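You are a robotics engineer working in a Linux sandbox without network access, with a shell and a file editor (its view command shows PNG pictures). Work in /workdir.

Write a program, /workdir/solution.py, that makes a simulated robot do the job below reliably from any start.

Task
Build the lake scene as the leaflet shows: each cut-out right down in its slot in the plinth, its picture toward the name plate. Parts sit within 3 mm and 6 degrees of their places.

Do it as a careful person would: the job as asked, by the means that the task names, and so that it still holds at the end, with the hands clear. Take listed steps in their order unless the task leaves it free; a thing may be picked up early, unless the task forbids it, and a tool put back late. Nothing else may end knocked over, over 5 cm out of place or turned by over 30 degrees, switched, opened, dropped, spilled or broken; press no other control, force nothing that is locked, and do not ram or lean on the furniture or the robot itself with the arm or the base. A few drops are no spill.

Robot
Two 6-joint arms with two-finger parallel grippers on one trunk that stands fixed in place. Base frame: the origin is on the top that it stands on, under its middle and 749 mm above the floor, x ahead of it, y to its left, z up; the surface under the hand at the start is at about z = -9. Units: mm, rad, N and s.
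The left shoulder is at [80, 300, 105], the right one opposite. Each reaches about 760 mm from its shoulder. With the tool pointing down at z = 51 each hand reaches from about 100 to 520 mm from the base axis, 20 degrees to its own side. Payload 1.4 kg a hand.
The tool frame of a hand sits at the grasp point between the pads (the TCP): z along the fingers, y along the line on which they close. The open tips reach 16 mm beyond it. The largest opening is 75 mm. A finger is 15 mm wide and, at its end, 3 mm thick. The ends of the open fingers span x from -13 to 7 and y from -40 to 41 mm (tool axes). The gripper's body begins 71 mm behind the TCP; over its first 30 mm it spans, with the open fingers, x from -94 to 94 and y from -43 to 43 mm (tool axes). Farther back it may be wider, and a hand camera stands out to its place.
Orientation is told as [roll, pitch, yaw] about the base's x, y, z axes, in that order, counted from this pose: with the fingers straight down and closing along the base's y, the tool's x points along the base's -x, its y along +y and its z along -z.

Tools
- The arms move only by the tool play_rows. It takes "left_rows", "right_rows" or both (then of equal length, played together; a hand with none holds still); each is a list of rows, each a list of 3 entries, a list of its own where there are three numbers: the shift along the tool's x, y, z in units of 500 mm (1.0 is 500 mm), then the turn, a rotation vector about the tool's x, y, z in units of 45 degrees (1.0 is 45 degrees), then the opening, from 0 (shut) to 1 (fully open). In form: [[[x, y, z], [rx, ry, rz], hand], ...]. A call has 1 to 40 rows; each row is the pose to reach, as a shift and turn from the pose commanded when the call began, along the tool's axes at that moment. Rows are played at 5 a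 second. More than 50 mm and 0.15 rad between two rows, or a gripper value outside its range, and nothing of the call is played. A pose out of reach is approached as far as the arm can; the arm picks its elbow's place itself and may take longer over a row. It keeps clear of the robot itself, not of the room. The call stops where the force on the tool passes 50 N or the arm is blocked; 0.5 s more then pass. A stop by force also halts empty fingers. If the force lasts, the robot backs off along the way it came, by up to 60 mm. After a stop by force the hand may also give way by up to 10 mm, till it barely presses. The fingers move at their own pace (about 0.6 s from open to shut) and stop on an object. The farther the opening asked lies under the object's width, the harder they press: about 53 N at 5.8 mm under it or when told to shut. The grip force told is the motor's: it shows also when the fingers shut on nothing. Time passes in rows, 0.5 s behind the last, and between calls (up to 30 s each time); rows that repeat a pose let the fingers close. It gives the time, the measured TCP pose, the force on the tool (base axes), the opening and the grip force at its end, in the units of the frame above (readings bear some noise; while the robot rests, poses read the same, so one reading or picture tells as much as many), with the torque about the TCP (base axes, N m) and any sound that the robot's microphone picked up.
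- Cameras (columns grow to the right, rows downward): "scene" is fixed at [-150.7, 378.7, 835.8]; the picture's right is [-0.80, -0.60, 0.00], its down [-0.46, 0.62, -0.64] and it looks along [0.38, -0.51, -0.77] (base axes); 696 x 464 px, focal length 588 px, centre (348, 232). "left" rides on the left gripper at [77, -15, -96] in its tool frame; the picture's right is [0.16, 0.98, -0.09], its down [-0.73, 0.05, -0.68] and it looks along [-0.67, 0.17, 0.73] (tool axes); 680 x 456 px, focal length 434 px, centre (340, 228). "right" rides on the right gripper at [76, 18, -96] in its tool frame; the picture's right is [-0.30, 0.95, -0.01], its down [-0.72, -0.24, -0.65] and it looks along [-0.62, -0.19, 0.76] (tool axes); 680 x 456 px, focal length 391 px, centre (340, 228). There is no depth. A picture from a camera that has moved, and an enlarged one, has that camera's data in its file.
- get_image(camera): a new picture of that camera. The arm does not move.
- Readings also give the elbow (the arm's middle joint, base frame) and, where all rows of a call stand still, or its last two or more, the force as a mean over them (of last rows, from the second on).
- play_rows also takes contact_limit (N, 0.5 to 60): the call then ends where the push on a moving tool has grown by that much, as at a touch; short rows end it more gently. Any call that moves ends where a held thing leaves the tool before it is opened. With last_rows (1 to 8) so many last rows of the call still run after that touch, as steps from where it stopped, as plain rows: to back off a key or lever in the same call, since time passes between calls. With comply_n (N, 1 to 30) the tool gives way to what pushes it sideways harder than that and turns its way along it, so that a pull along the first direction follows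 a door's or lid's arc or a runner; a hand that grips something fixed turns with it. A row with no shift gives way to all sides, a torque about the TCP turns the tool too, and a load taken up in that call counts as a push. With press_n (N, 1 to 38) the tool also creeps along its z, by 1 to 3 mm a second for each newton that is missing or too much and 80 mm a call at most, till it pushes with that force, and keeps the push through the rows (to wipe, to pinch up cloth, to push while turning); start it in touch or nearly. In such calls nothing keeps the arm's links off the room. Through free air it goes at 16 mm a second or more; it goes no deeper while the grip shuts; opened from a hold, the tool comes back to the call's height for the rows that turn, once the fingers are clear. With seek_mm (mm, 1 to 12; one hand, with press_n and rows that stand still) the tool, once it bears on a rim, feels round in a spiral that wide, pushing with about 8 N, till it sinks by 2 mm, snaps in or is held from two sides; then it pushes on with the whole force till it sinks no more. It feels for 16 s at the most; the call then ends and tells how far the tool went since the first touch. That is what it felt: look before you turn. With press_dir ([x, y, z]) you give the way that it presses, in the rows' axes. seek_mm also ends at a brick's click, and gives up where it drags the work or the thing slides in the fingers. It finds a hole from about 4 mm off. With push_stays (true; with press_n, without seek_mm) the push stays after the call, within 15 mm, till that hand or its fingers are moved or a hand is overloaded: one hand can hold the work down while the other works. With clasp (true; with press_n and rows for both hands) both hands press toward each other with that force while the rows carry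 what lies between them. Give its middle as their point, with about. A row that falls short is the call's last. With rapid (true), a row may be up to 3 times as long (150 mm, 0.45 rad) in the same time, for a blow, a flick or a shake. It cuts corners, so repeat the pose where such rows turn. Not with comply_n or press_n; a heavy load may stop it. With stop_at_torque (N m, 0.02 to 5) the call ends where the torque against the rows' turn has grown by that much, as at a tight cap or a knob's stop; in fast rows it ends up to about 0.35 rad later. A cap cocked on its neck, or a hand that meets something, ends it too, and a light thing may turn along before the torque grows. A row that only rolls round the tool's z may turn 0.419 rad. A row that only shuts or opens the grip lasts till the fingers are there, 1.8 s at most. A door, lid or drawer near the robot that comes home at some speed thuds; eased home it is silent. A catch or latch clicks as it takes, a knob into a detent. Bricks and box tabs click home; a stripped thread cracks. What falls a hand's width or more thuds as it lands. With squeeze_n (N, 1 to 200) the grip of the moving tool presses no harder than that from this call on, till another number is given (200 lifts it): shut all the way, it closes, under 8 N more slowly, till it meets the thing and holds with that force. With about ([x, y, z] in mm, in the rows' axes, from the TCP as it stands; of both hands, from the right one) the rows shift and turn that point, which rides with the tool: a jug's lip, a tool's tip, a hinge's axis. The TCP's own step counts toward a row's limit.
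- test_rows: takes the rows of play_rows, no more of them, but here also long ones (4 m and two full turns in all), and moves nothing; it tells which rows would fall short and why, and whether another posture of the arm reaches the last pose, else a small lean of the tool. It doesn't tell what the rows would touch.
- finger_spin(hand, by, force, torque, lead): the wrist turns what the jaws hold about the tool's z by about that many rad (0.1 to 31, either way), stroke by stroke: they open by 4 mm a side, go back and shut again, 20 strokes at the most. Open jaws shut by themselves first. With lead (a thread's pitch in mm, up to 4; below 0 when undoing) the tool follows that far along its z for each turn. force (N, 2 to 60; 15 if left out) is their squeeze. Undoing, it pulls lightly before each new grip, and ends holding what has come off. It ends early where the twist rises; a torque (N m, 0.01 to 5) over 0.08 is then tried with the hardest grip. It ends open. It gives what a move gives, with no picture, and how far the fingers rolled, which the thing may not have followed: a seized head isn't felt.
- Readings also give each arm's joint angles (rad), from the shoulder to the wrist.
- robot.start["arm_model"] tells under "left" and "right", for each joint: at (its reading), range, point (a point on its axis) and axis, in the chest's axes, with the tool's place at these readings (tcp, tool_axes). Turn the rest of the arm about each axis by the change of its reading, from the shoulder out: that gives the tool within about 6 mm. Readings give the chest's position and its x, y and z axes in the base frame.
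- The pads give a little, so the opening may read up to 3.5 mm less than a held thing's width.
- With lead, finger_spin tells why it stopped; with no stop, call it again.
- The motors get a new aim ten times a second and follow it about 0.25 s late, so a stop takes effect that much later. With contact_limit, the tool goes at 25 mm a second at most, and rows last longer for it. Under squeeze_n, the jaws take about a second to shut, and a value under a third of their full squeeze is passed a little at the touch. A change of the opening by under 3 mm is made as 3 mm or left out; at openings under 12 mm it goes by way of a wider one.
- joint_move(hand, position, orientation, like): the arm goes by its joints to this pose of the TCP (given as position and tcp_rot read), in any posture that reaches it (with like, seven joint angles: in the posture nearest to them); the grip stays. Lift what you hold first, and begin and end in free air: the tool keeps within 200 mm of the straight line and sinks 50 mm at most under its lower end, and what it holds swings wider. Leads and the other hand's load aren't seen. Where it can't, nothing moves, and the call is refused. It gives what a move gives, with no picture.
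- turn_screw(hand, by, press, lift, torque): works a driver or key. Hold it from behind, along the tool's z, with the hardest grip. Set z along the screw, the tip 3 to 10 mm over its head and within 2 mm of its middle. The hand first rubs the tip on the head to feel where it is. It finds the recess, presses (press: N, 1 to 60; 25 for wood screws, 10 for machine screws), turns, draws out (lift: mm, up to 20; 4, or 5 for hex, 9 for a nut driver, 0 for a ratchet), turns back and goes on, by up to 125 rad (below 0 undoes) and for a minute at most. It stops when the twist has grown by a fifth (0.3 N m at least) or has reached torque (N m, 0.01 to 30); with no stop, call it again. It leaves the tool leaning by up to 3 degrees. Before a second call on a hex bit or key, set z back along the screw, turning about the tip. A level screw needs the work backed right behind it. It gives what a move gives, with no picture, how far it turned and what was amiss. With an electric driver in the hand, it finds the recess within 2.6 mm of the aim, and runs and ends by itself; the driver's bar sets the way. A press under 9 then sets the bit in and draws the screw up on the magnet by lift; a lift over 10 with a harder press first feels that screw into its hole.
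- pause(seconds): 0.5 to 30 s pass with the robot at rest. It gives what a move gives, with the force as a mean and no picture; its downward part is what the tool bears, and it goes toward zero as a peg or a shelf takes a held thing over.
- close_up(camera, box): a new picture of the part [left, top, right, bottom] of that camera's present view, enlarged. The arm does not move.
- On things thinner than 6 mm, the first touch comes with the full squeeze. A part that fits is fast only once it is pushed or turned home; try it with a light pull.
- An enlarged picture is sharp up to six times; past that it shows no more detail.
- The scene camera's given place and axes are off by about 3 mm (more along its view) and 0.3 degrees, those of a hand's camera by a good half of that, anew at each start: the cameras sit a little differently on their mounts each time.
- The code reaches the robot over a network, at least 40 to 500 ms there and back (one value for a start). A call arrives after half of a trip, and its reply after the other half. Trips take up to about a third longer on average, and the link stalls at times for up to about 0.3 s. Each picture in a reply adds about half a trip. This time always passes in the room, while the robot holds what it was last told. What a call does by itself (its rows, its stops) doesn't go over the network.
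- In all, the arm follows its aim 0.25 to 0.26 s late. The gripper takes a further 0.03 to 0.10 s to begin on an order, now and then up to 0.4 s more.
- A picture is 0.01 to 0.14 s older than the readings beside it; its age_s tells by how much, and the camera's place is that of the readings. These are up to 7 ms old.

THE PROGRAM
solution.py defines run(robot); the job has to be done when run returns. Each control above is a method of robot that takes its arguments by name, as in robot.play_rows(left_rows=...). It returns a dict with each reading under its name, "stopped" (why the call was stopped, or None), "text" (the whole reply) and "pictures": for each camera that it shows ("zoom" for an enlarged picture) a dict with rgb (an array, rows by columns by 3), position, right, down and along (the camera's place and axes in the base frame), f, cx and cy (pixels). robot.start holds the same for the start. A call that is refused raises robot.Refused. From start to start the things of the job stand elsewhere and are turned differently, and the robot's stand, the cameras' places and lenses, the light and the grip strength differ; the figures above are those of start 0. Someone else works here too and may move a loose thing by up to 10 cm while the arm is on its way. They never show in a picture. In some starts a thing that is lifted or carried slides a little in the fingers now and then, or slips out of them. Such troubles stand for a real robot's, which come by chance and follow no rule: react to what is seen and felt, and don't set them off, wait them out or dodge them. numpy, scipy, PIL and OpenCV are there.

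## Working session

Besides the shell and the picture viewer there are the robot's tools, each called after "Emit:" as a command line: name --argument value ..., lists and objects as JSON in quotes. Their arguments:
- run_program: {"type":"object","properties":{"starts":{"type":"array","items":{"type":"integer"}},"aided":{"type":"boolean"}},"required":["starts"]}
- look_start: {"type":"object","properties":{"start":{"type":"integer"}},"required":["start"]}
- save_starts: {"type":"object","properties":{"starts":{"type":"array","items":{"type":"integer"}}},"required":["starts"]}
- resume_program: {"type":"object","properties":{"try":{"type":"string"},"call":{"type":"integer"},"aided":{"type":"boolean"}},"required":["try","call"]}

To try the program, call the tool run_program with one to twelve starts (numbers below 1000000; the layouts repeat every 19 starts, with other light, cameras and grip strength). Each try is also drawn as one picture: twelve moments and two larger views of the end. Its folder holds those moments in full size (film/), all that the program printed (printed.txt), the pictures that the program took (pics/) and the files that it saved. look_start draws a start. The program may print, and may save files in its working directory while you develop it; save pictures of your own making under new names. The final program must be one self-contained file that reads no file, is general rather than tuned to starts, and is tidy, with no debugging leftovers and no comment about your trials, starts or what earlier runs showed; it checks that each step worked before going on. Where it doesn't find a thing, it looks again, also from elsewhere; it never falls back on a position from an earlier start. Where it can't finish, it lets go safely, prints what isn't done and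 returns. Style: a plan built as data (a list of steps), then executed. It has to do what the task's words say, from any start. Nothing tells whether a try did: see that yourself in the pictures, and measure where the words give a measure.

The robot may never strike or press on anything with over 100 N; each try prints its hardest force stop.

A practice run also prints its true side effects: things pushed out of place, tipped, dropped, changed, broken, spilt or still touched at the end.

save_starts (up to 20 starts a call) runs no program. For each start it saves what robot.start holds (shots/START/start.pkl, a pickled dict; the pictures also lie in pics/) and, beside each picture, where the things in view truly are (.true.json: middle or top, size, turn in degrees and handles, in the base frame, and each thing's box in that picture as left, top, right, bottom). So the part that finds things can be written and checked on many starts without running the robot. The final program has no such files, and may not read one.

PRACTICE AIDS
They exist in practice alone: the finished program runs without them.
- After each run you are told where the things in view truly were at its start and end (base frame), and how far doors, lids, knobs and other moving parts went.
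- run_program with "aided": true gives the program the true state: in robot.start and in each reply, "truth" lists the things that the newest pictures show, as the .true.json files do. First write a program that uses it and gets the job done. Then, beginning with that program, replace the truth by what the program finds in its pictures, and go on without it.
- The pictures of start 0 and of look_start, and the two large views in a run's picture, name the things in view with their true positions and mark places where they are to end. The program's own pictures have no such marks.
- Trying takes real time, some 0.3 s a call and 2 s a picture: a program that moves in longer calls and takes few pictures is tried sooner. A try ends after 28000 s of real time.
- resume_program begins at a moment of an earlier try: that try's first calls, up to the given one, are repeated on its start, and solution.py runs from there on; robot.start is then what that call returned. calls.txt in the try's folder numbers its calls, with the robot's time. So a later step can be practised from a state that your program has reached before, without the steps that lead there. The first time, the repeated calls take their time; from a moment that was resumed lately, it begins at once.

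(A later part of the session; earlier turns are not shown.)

View /workdir/pics/m0.png

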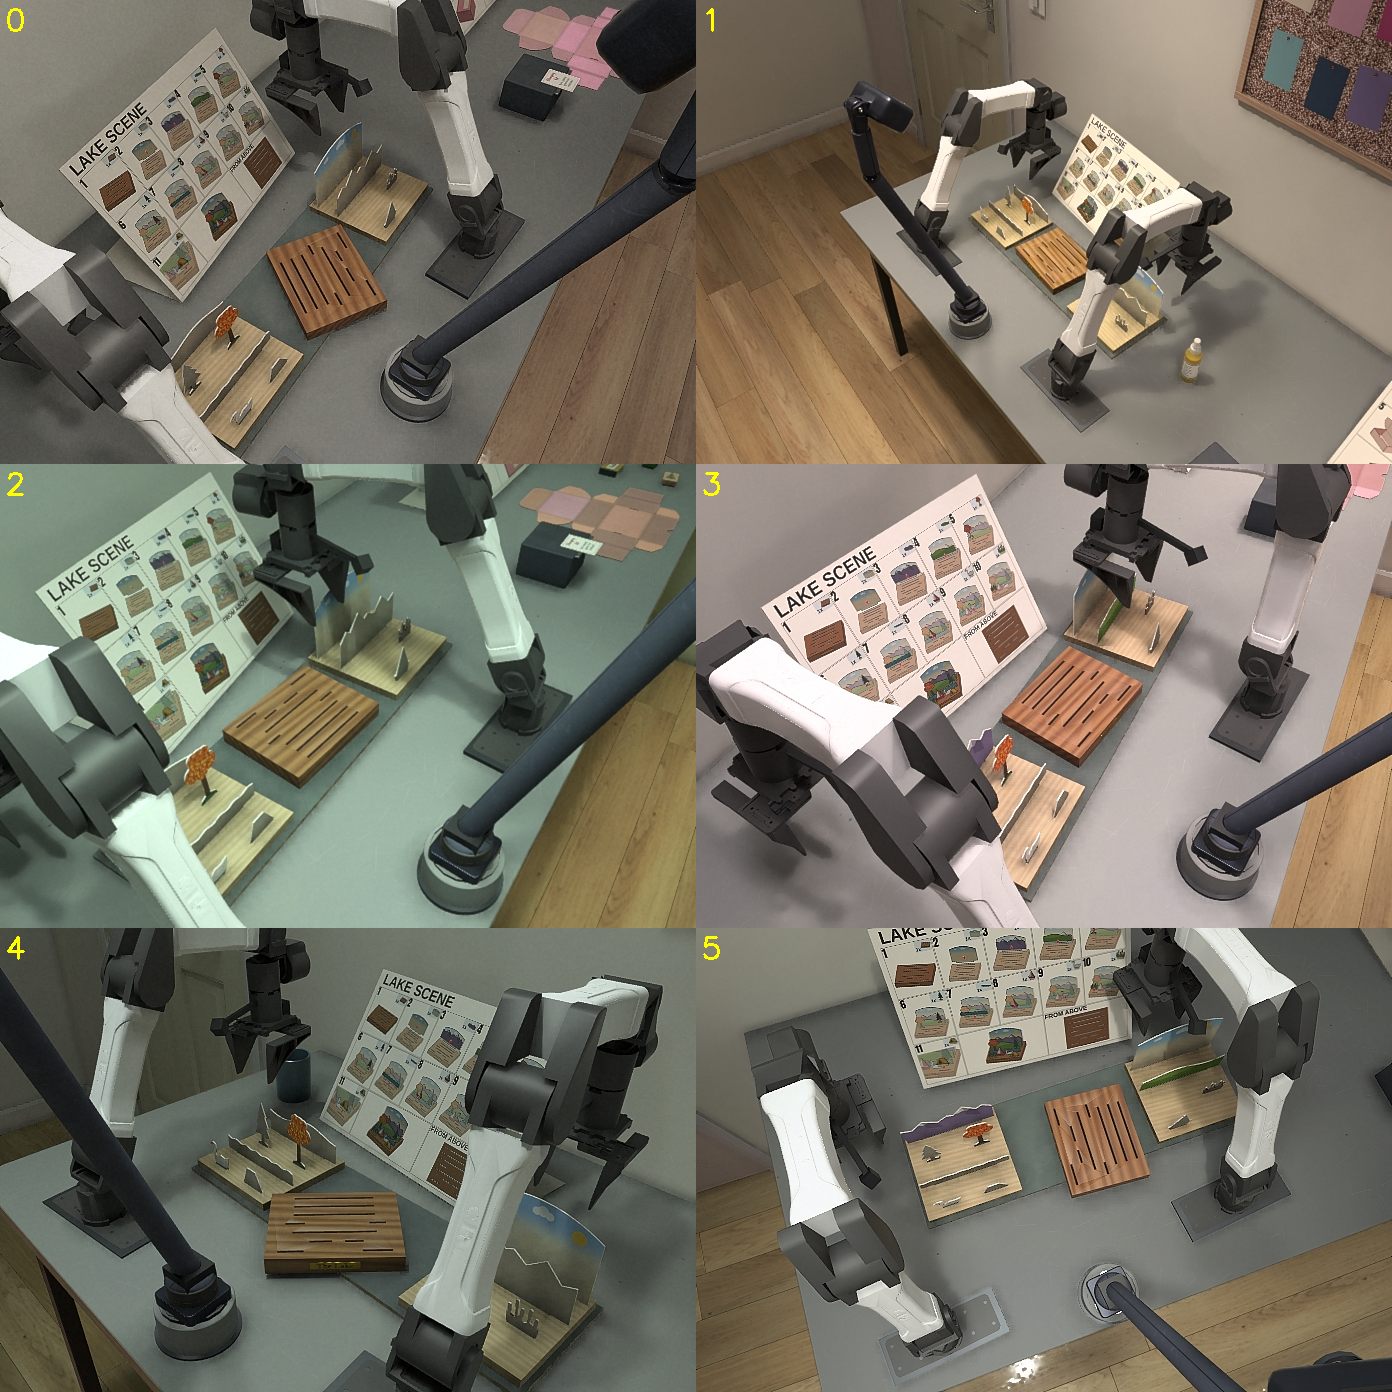

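View /workdir/pics/m6.png

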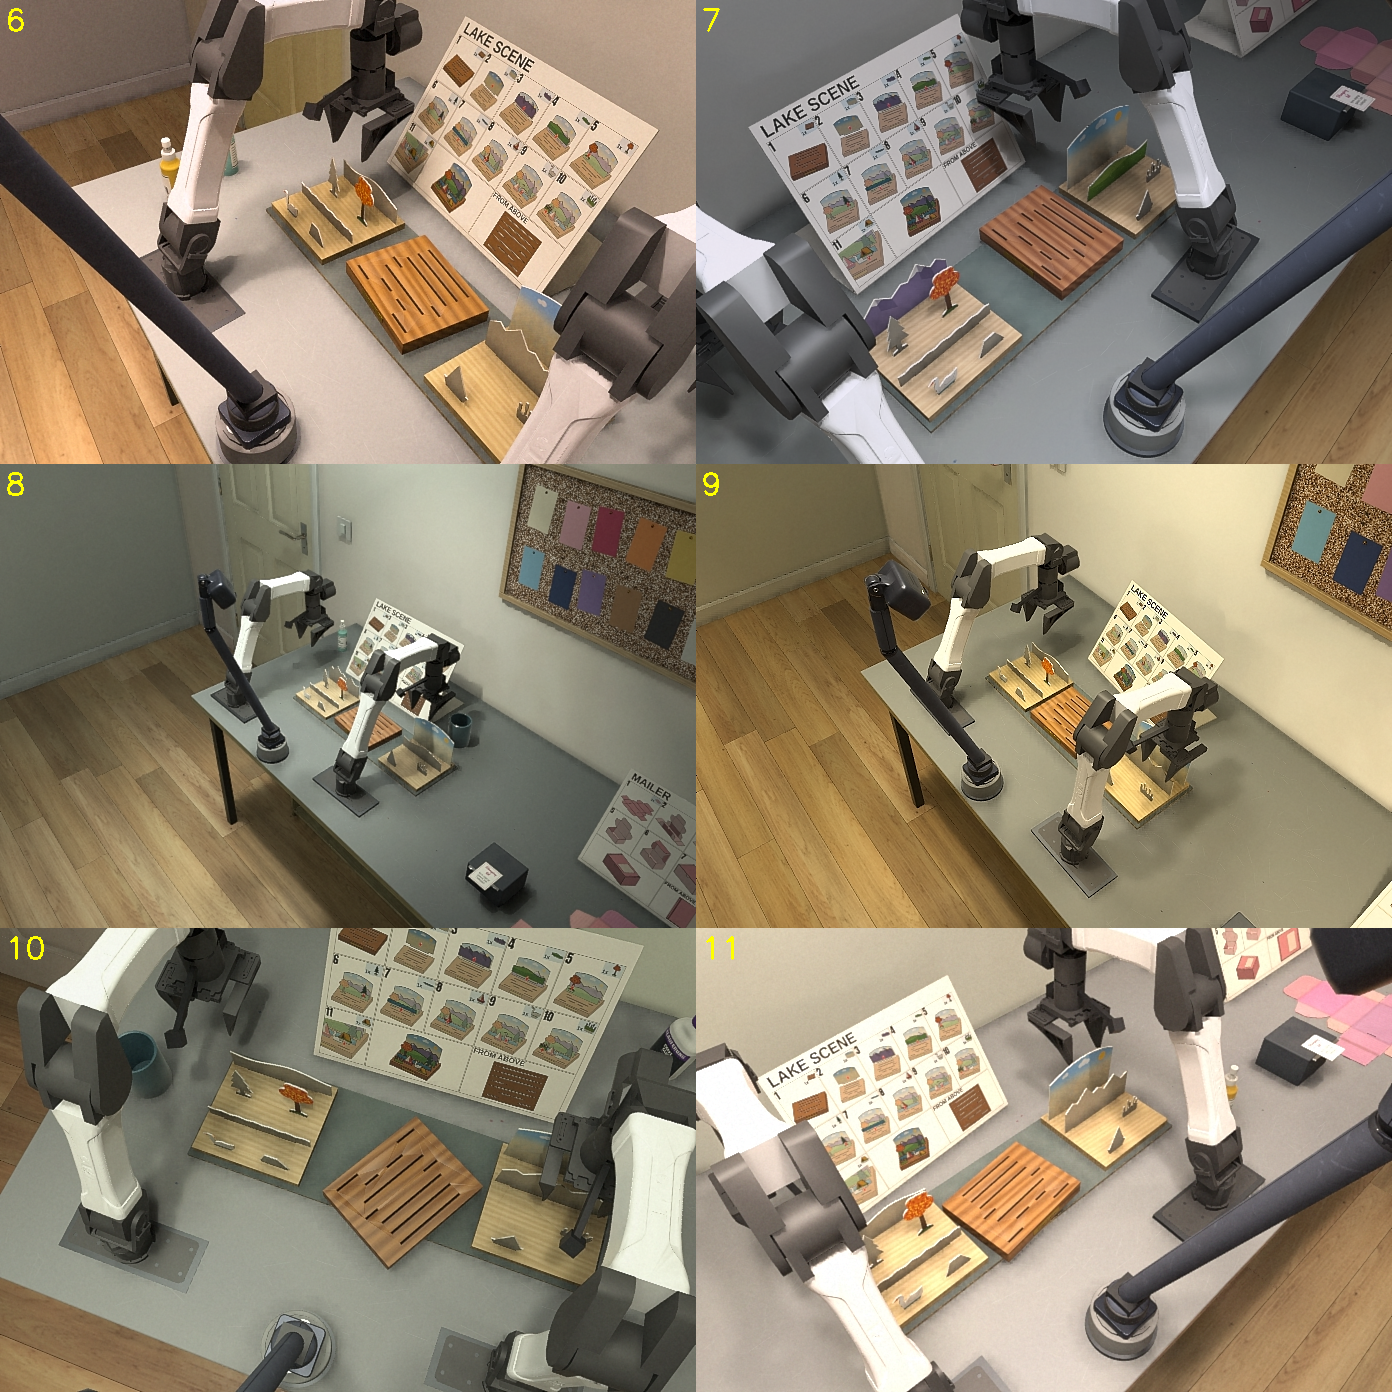

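View /workdir/pics/m12.png

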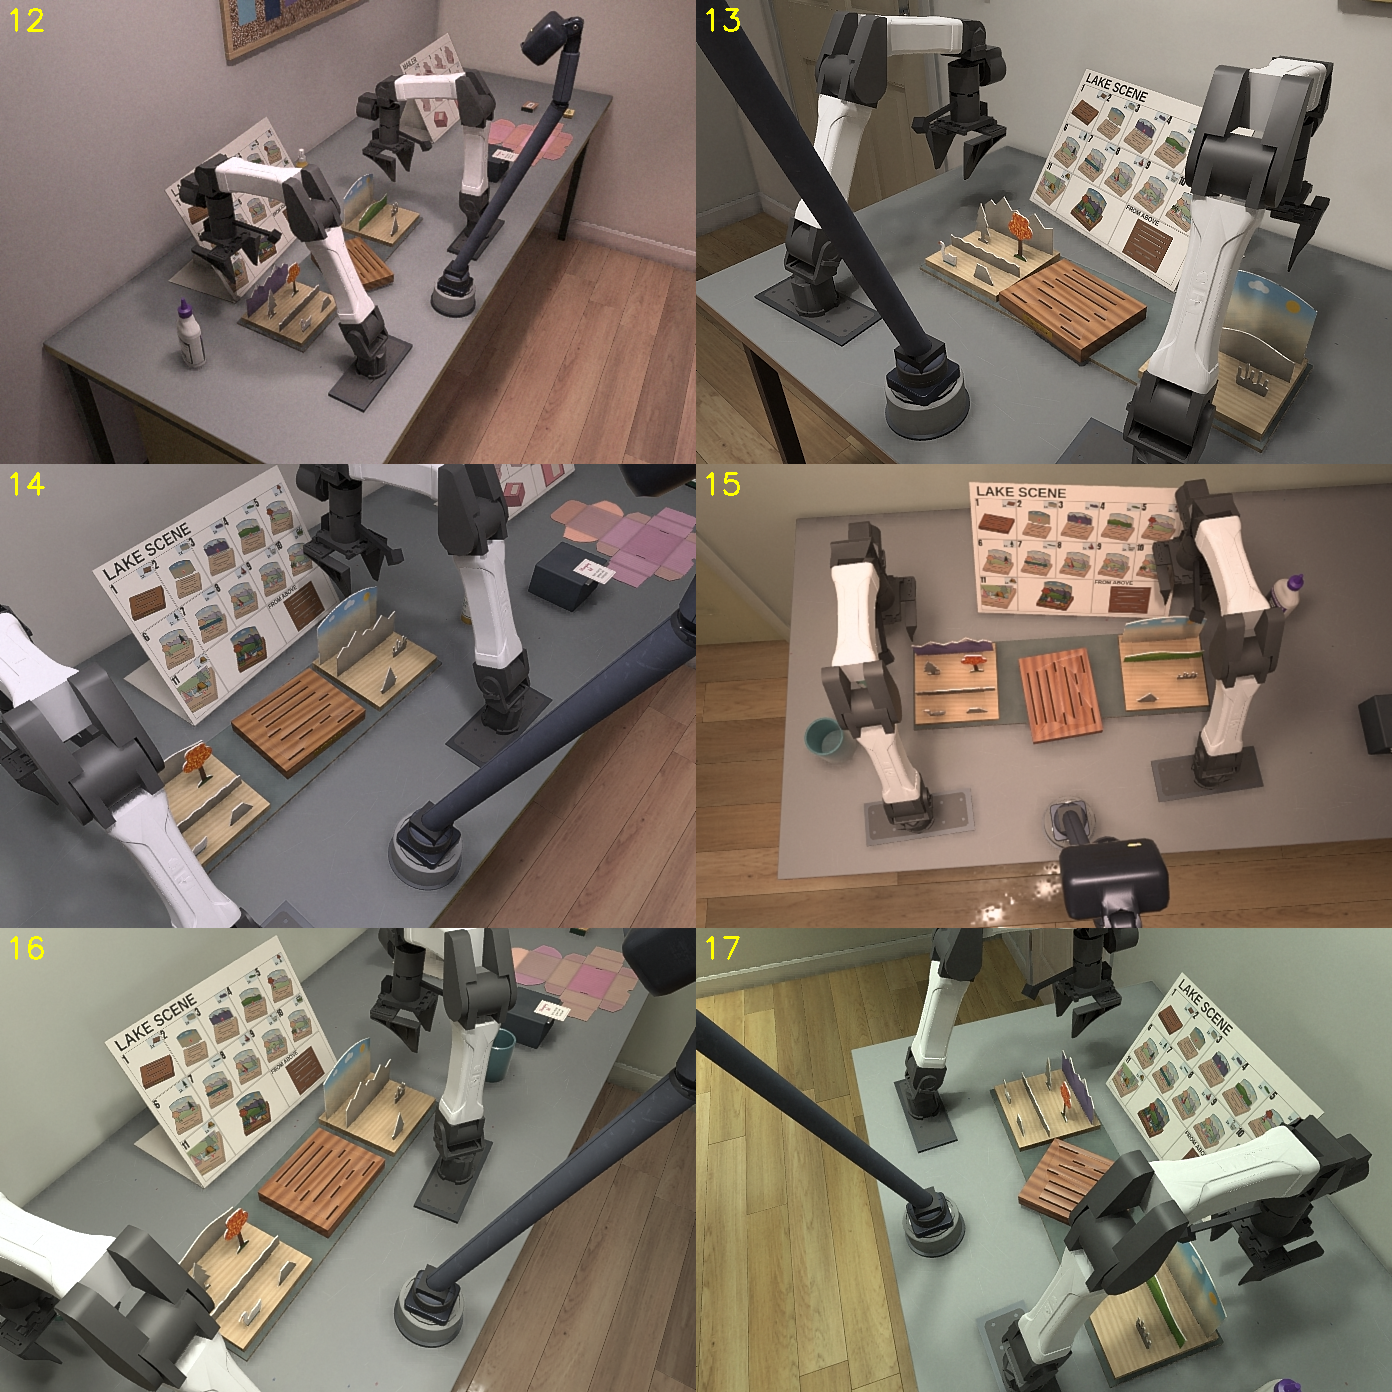

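```bash
cd /workdir; cat > an0.py <<'E'
import json,numpy as np
for i in range(20):
    T={}
    for c in ('scene','left','right'):
        for x in json.load(open(f'shots/{i}/pics/000_{c}.true.json'))['things']: T[x['name']]=x
    b=T['lake scene work board']; s=b['size'][0]/640
    a=np.radians(b['yaw']+90);R=np.array([[np.cos(a),np.sin(a)],[-np.sin(a),np.cos(a)]])
    p=T['slotted plinth']
    print(i,'board',b['centre'],b['yaw']+90,round(s,3),'plinth',p['centre'],p['yaw'],p['size'],np.round(R@(np.array(p['centre'][:2])-b['centre'][:2])/s), 'leaf',T['lake scene leaflet']['centre'],T['lake scene leaflet']['yaw'])
    print('    ',' '.join(f"{n.split()[0]}{tuple(int(v) for v in np.round(R@(np.array(x['centre'][:2])-b['centre'][:2])/s))}{int((x['yaw']-b['yaw']+10)%360-10)}/{x['tilt']}" for n,x in T.items() if 'cut-out' in n))
    print('    ',[(n,x['centre'],x['size']) for n,x in T.items() if 'cut-out' not in n and 'lake scene' not in n and 'plinth' not in n])
E
python3 an0.py
```

```text
0 board [262.0, -57.0, 2.0] 5.0 0.973 plinth [229.0, -66.0, 12.0] -27.0 [182.0, 145.0, 25.0] [-35.  -6.] leaf [535.0, -71.0, 121.0] -78.0
     sky(72, -224)0/2 mountain(25, -224)180/0 hill(68, 225)180/0 maple(24, 179)0/2 pine(22, 273)180/1 lake(-24, 225)180/0 boat(-67, -182)180/0 swan(-70, 269)0/1 reed(-21, -272)180/0 tent(-70, 181)180/0
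     []
1 board [300.0, 6.0, 8.0] -1.0 0.997 plinth [297.0, 17.0, 18.0] -95.0 [186.0, 148.0, 26.0] [-3. 11.] leaf [548.0, 57.0, 119.0] -97.0
     sky(70, -224)0/2 mountain(22, -224)180/0 hill(68, 225)180/0 maple(24, 179)0/2 pine(22, 272)180/1 lake(-23, 224)180/0 swan(-69, 269)0/1 reed(-23, -271)180/0 tent(-69, 181)180/0
     [('gold mist bottle', [307.0, -457.0, 66.0], [38.0, 38.0, 139.0])]
2 board [324.0, -72.0, 4.0] 4.0 1.041 plinth [328.0, -79.0, 15.0] 89.0 [195.0, 155.0, 27.0] [ 3. -7.] leaf [596.0, -91.0, 124.0] -77.0
     sky(71, -225)0/2 mountain(23, -224)180/0 hill(69, 224)180/0 maple(26, 179)0/3 lake(-23, 225)180/0 boat(-69, -181)180/0 swan(-69, 269)0/1 reed(-24, -272)180/0 tent(-68, 182)180/0
     [('mat cleaner bottle', [631.0, 259.0, 62.0], [38.0, 38.0, 139.0])]
3 board [306.0, -111.0, 6.0] 7.0 0.992 plinth [307.0, -112.0, 16.0] -91.0 [186.0, 148.0, 26.0] [ 1. -1.] leaf [557.0, -45.0, 125.0] -93.0
     sky(71, -225)0/2 mountain(70, 224)0/0 hill(23, -224)0/0 maple(25, 179)0/2 lake(-22, 224)180/0 boat(-69, -181)180/0 swan(-68, 268)0/1 reed(-23, -272)180/0 tent(-68, 181)180/0
     []
4 board [291.0, -50.0, 9.0] -7.0 1.045 plinth [240.0, -26.0, 20.0] -50.0 [196.0, 156.0, 27.0] [-51.  17.] leaf [558.0, 2.0, 136.0] -103.0
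     sky(71, -224)0/2 mountain(24, -224)180/0 hill(68, 225)180/0 maple(23, 179)0/2 pine(21, 273)181/1 lake(-25, 224)180/0 swan(-71, 269)0/1 reed(-22, -272)180/0 tent(-69, 181)180/0
     [('brush pot', [564.0, 357.0, 45.0], [76.0, 76.0, 95.0])]
5 board [316.0, -87.0, 6.0] -5.0 1.044 plinth [271.0, -109.0, 17.0] 171.0 [196.0, 156.0, 27.0] [-41. -25.] leaf [586.0, -81.0, 136.0] -100.0
     sky(70, -225)0/2 mountain(71, 225)0/0 hill(23, -225)0/0 maple(26, 178)0/2 pine(24, 271)180/1 lake(-22, 225)180/0 boat(-69, -181)180/0 swan(-67, 269)0/1 reed(-24, -272)180/0 tent(-68, 182)180/0
     []
6 board [322.0, 46.0, 11.0] -6.0 0.995 plinth [323.0, 46.0, 21.0] -104.0 [186.0, 148.0, 26.0] [1. 0.] leaf [597.0, 114.0, 137.0] -100.0
     sky(70, -225)0/3 mountain(22, -224)180/0 hill(70, 225)180/0 maple(27, 179)0/3 pine(25, 273)180/1 lake(-22, 225)180/0 boat(-70, -181)180/0 swan(-68, 270)0/1 reed(-25, -272)180/0 tent(-68, 183)180/0
     [('mat cleaner bottle', [277.0, 525.0, 69.0], [38.0, 38.0, 139.0]), ('gold mist bottle', [153.0, 500.0, 69.0], [38.0, 38.0, 139.0])]
7 board [284.0, -141.0, 4.0] -5.0 1.025 plinth [293.0, -176.0, 14.0] 174.0 [192.0, 153.0, 26.0] [ 12. -33.] leaf [566.0, -114.0, 125.0] -91.0
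     sky(71, -224)0/2 mountain(69, 224)0/0 hill(24, -224)0/0 maple(25, 178)0/2 pine(23, 272)180/0 lake(-23, 224)180/0 boat(-68, -181)180/0 swan(-69, 268)0/1 reed(-22, -272)180/0 tent(-69, 181)180/0
     []
8 board [316.0, -144.0, 3.0] -3.0 1.02 plinth [313.0, -136.0, 13.0] -96.0 [191.0, 152.0, 26.0] [-3.  8.] leaf [585.0, -47.0, 130.0] -91.0
     sky(72, -224)0/2 mountain(67, 225)180/0 hill(25, -224)180/0 maple(23, 179)0/2 pine(21, 273)180/1 lake(-25, 224)180/0 boat(-68, -181)180/0 swan(-71, 268)0/1 reed(-21, -272)180/0 tent(-70, 181)180/0
     [('brush pot', [503.0, -386.0, 39.0], [76.0, 76.0, 95.0]), ('mat cleaner bottle', [593.0, 306.0, 61.0], [38.0, 38.0, 139.0])]
9 board [318.0, -15.0, 5.0] 0.0 1.03 plinth [310.0, 8.0, 16.0] -88.0 [193.0, 153.0, 27.0] [-8. 22.] leaf [585.0, -10.0, 117.0] -97.0
     sky(72, -223)0/2 mountain(24, -224)180/0 hill(68, 225)180/0 maple(24, 179)0/2 pine(22, 272)180/1 lake(-23, 224)180/0 boat(-67, -182)180/0 swan(-70, 268)0/1 reed(-21, -272)180/0 tent(-69, 182)180/0
     [('label feeder', [163.0, -705.0, 31.0], [120.0, 118.0, 75.0])]
10 board [318.0, -54.0, 11.0] 0.0 1.044 plinth [276.0, -69.0, 22.0] 150.0 [195.0, 155.0, 27.0] [-40. -14.] leaf [569.0, -58.0, 135.0] -88.0
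     sky(70, -224)0/2 mountain(22, -224)180/0 hill(70, 224)180/0 maple(25, 179)0/2 pine(24, 272)180/0 lake(-22, 225)180/0 boat(-69, -181)180/0 swan(-67, 269)0/1 reed(-24, -272)180/0 tent(-68, 182)180/0
     [('brush pot', [325.0, 400.0, 47.0], [76.0, 76.0, 95.0]), ('glue bottle', [651.0, -417.0, 87.0], [66.0, 42.0, 175.0])]
11 board [312.0, -53.0, 3.0] 2.0 1.039 plinth [287.0, -22.0, 13.0] -81.0 [194.0, 155.0, 27.0] [-23.  31.] leaf [559.0, 27.0, 116.0] -83.0
     sky(65, -225)0/2 mountain(21, -225)180/0 hill(69, 224)180/0 maple(25, 178)0/2 pine(24, 272)180/1 lake(-22, 224)180/0 boat(-70, -181)180/0 swan(-68, 269)0/1 reed(-25, -273)180/0 tent(-68, 181)180/0
     [('gold mist bottle', [175.0, -477.0, 61.0], [38.0, 38.0, 139.0])]
12 board [315.0, 19.0, 2.0] 1.0 0.992 plinth [276.0, 27.0, 12.0] 149.0 [186.0, 148.0, 26.0] [-39.   9.] leaf [579.0, 70.0, 133.0] -83.0
     sky(71, -224)0/2 mountain(68, 225)0/0 hill(23, -224)0/0 maple(23, 179)0/2 pine(22, 273)180/1 lake(-23, 224)180/0 boat(-69, -181)180/0 swan(-70, 268)0/1 reed(-23, -272)180/0 tent(-69, 182)180/0
     [('glue bottle', [411.0, 475.0, 79.0], [66.0, 42.0, 175.0]), ('gold mist bottle', [630.0, -262.0, 61.0], [38.0, 38.0, 139.0]), ('label feeder', [169.0, -674.0, 29.0], [120.0, 118.0, 75.0])]
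13 board [292.0, -84.0, 8.0] -6.0 0.98 plinth [268.0, -57.0, 18.0] -104.0 [184.0, 146.0, 25.0] [-27.  25.] leaf [573.0, -5.0, 129.0] -110.0
     sky(72, -224)0/2 mountain(67, 225)180/0 hill(24, -225)180/0 maple(22, 178)0/2 pine(21, 272)180/0 lake(-25, 224)180/0 swan(-71, 268)0/1 reed(-22, -273)180/0 tent(-70, 180)180/0
     []
14 board [311.0, -27.0, 9.0] 1.0 0.983 plinth [313.0, -43.0, 19.0] -92.0 [184.0, 146.0, 25.0] [  2. -16.] leaf [570.0, -119.0, 133.0] -84.0
     sky(70, -224)0/2 mountain(23, -224)180/0 hill(69, 225)180/0 maple(24, 179)0/2 lake(-23, 224)180/0 boat(-69, -181)180/0 swan(-69, 269)0/1 reed(-23, -272)180/0 tent(-69, 181)180/0
     [('mat cleaner bottle', [503.0, 191.0, 68.0], [38.0, 38.0, 139.0]), ('gold mist bottle', [261.0, -494.0, 68.0], [38.0, 38.0, 139.0])]
15 board [307.0, -29.0, 6.0] -5.0 0.986 plinth [265.0, -23.0, 16.0] 2.0 [184.0, 147.0, 25.0] [-43.   2.] leaf [545.0, -99.0, 128.0] -101.0
     sky(73, -224)0/2 mountain(68, 225)0/0 hill(25, -224)0/0 maple(24, 178)0/2 pine(22, 272)180/1 lake(-24, 224)180/0 boat(-68, -182)180/0 swan(-70, 268)0/1 reed(-21, -272)180/0 tent(-70, 181)180/0
     [('mat cleaner bottle', [354.0, 376.0, 64.0], [38.0, 38.0, 139.0]), ('glue bottle', [394.0, -523.0, 82.0], [66.0, 42.0, 175.0]), ('brush pot', [229.0, 453.0, 42.0], [76.0, 76.0, 95.0])]Traceback (most recent call last):
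  File "/workdir/an0.py", line 6, in <module>
    b=T['lake scene work board']; s=b['size'][0]/640
      ~^^^^^^^^^^^^^^^^^^^^^^^^^
KeyError: 'lake scene work board'
```

Emit:
look_start --start 10

```text
t: 0.0
left_position: [397.4, 297.7, 132.3]
left_tcp_rot: [-0.003, 0.002, 0.002]
left_wrist_force: [-0.5, -0.9, 0.7]
left_ft_torque: [-0.03, -0.01, 0.01]
left_width: 75.0
left_gripper_force: 0.1
left_joint angles: [0.005, 0.435, 0.0, 1.265, 1.443, 1.567, 0.005]
left_elbow: [190.9, 298.9, 343.9]
right_position: [305.8, -298.2, 130.6]
right_tcp_rot: [0.002, 0.003, -0.004]
right_wrist_force: [-0.4, 0.3, -0.6]
right_ft_torque: [0.02, 0.0, -0.01]
right_width: 75.0
right_gripper_force: 0.1
right_joint angles: [0.005, 0.07, 0.0, 1.731, 1.344, 1.569, 0.009]
right_elbow: [98.0, -300.0, 368.1]
chest position: [0.2, 0.0, 104.8]
chest axes: [[1.0, 0.0, 0.0], [0.0, 1.0, 0.0], [0.0, 0.0, 1.0]]
pictures: runs/002_start10/pics/000_scene.png, runs/002_start10/pics/000_right.png, runs/002_start10/pics/000_left.png
```

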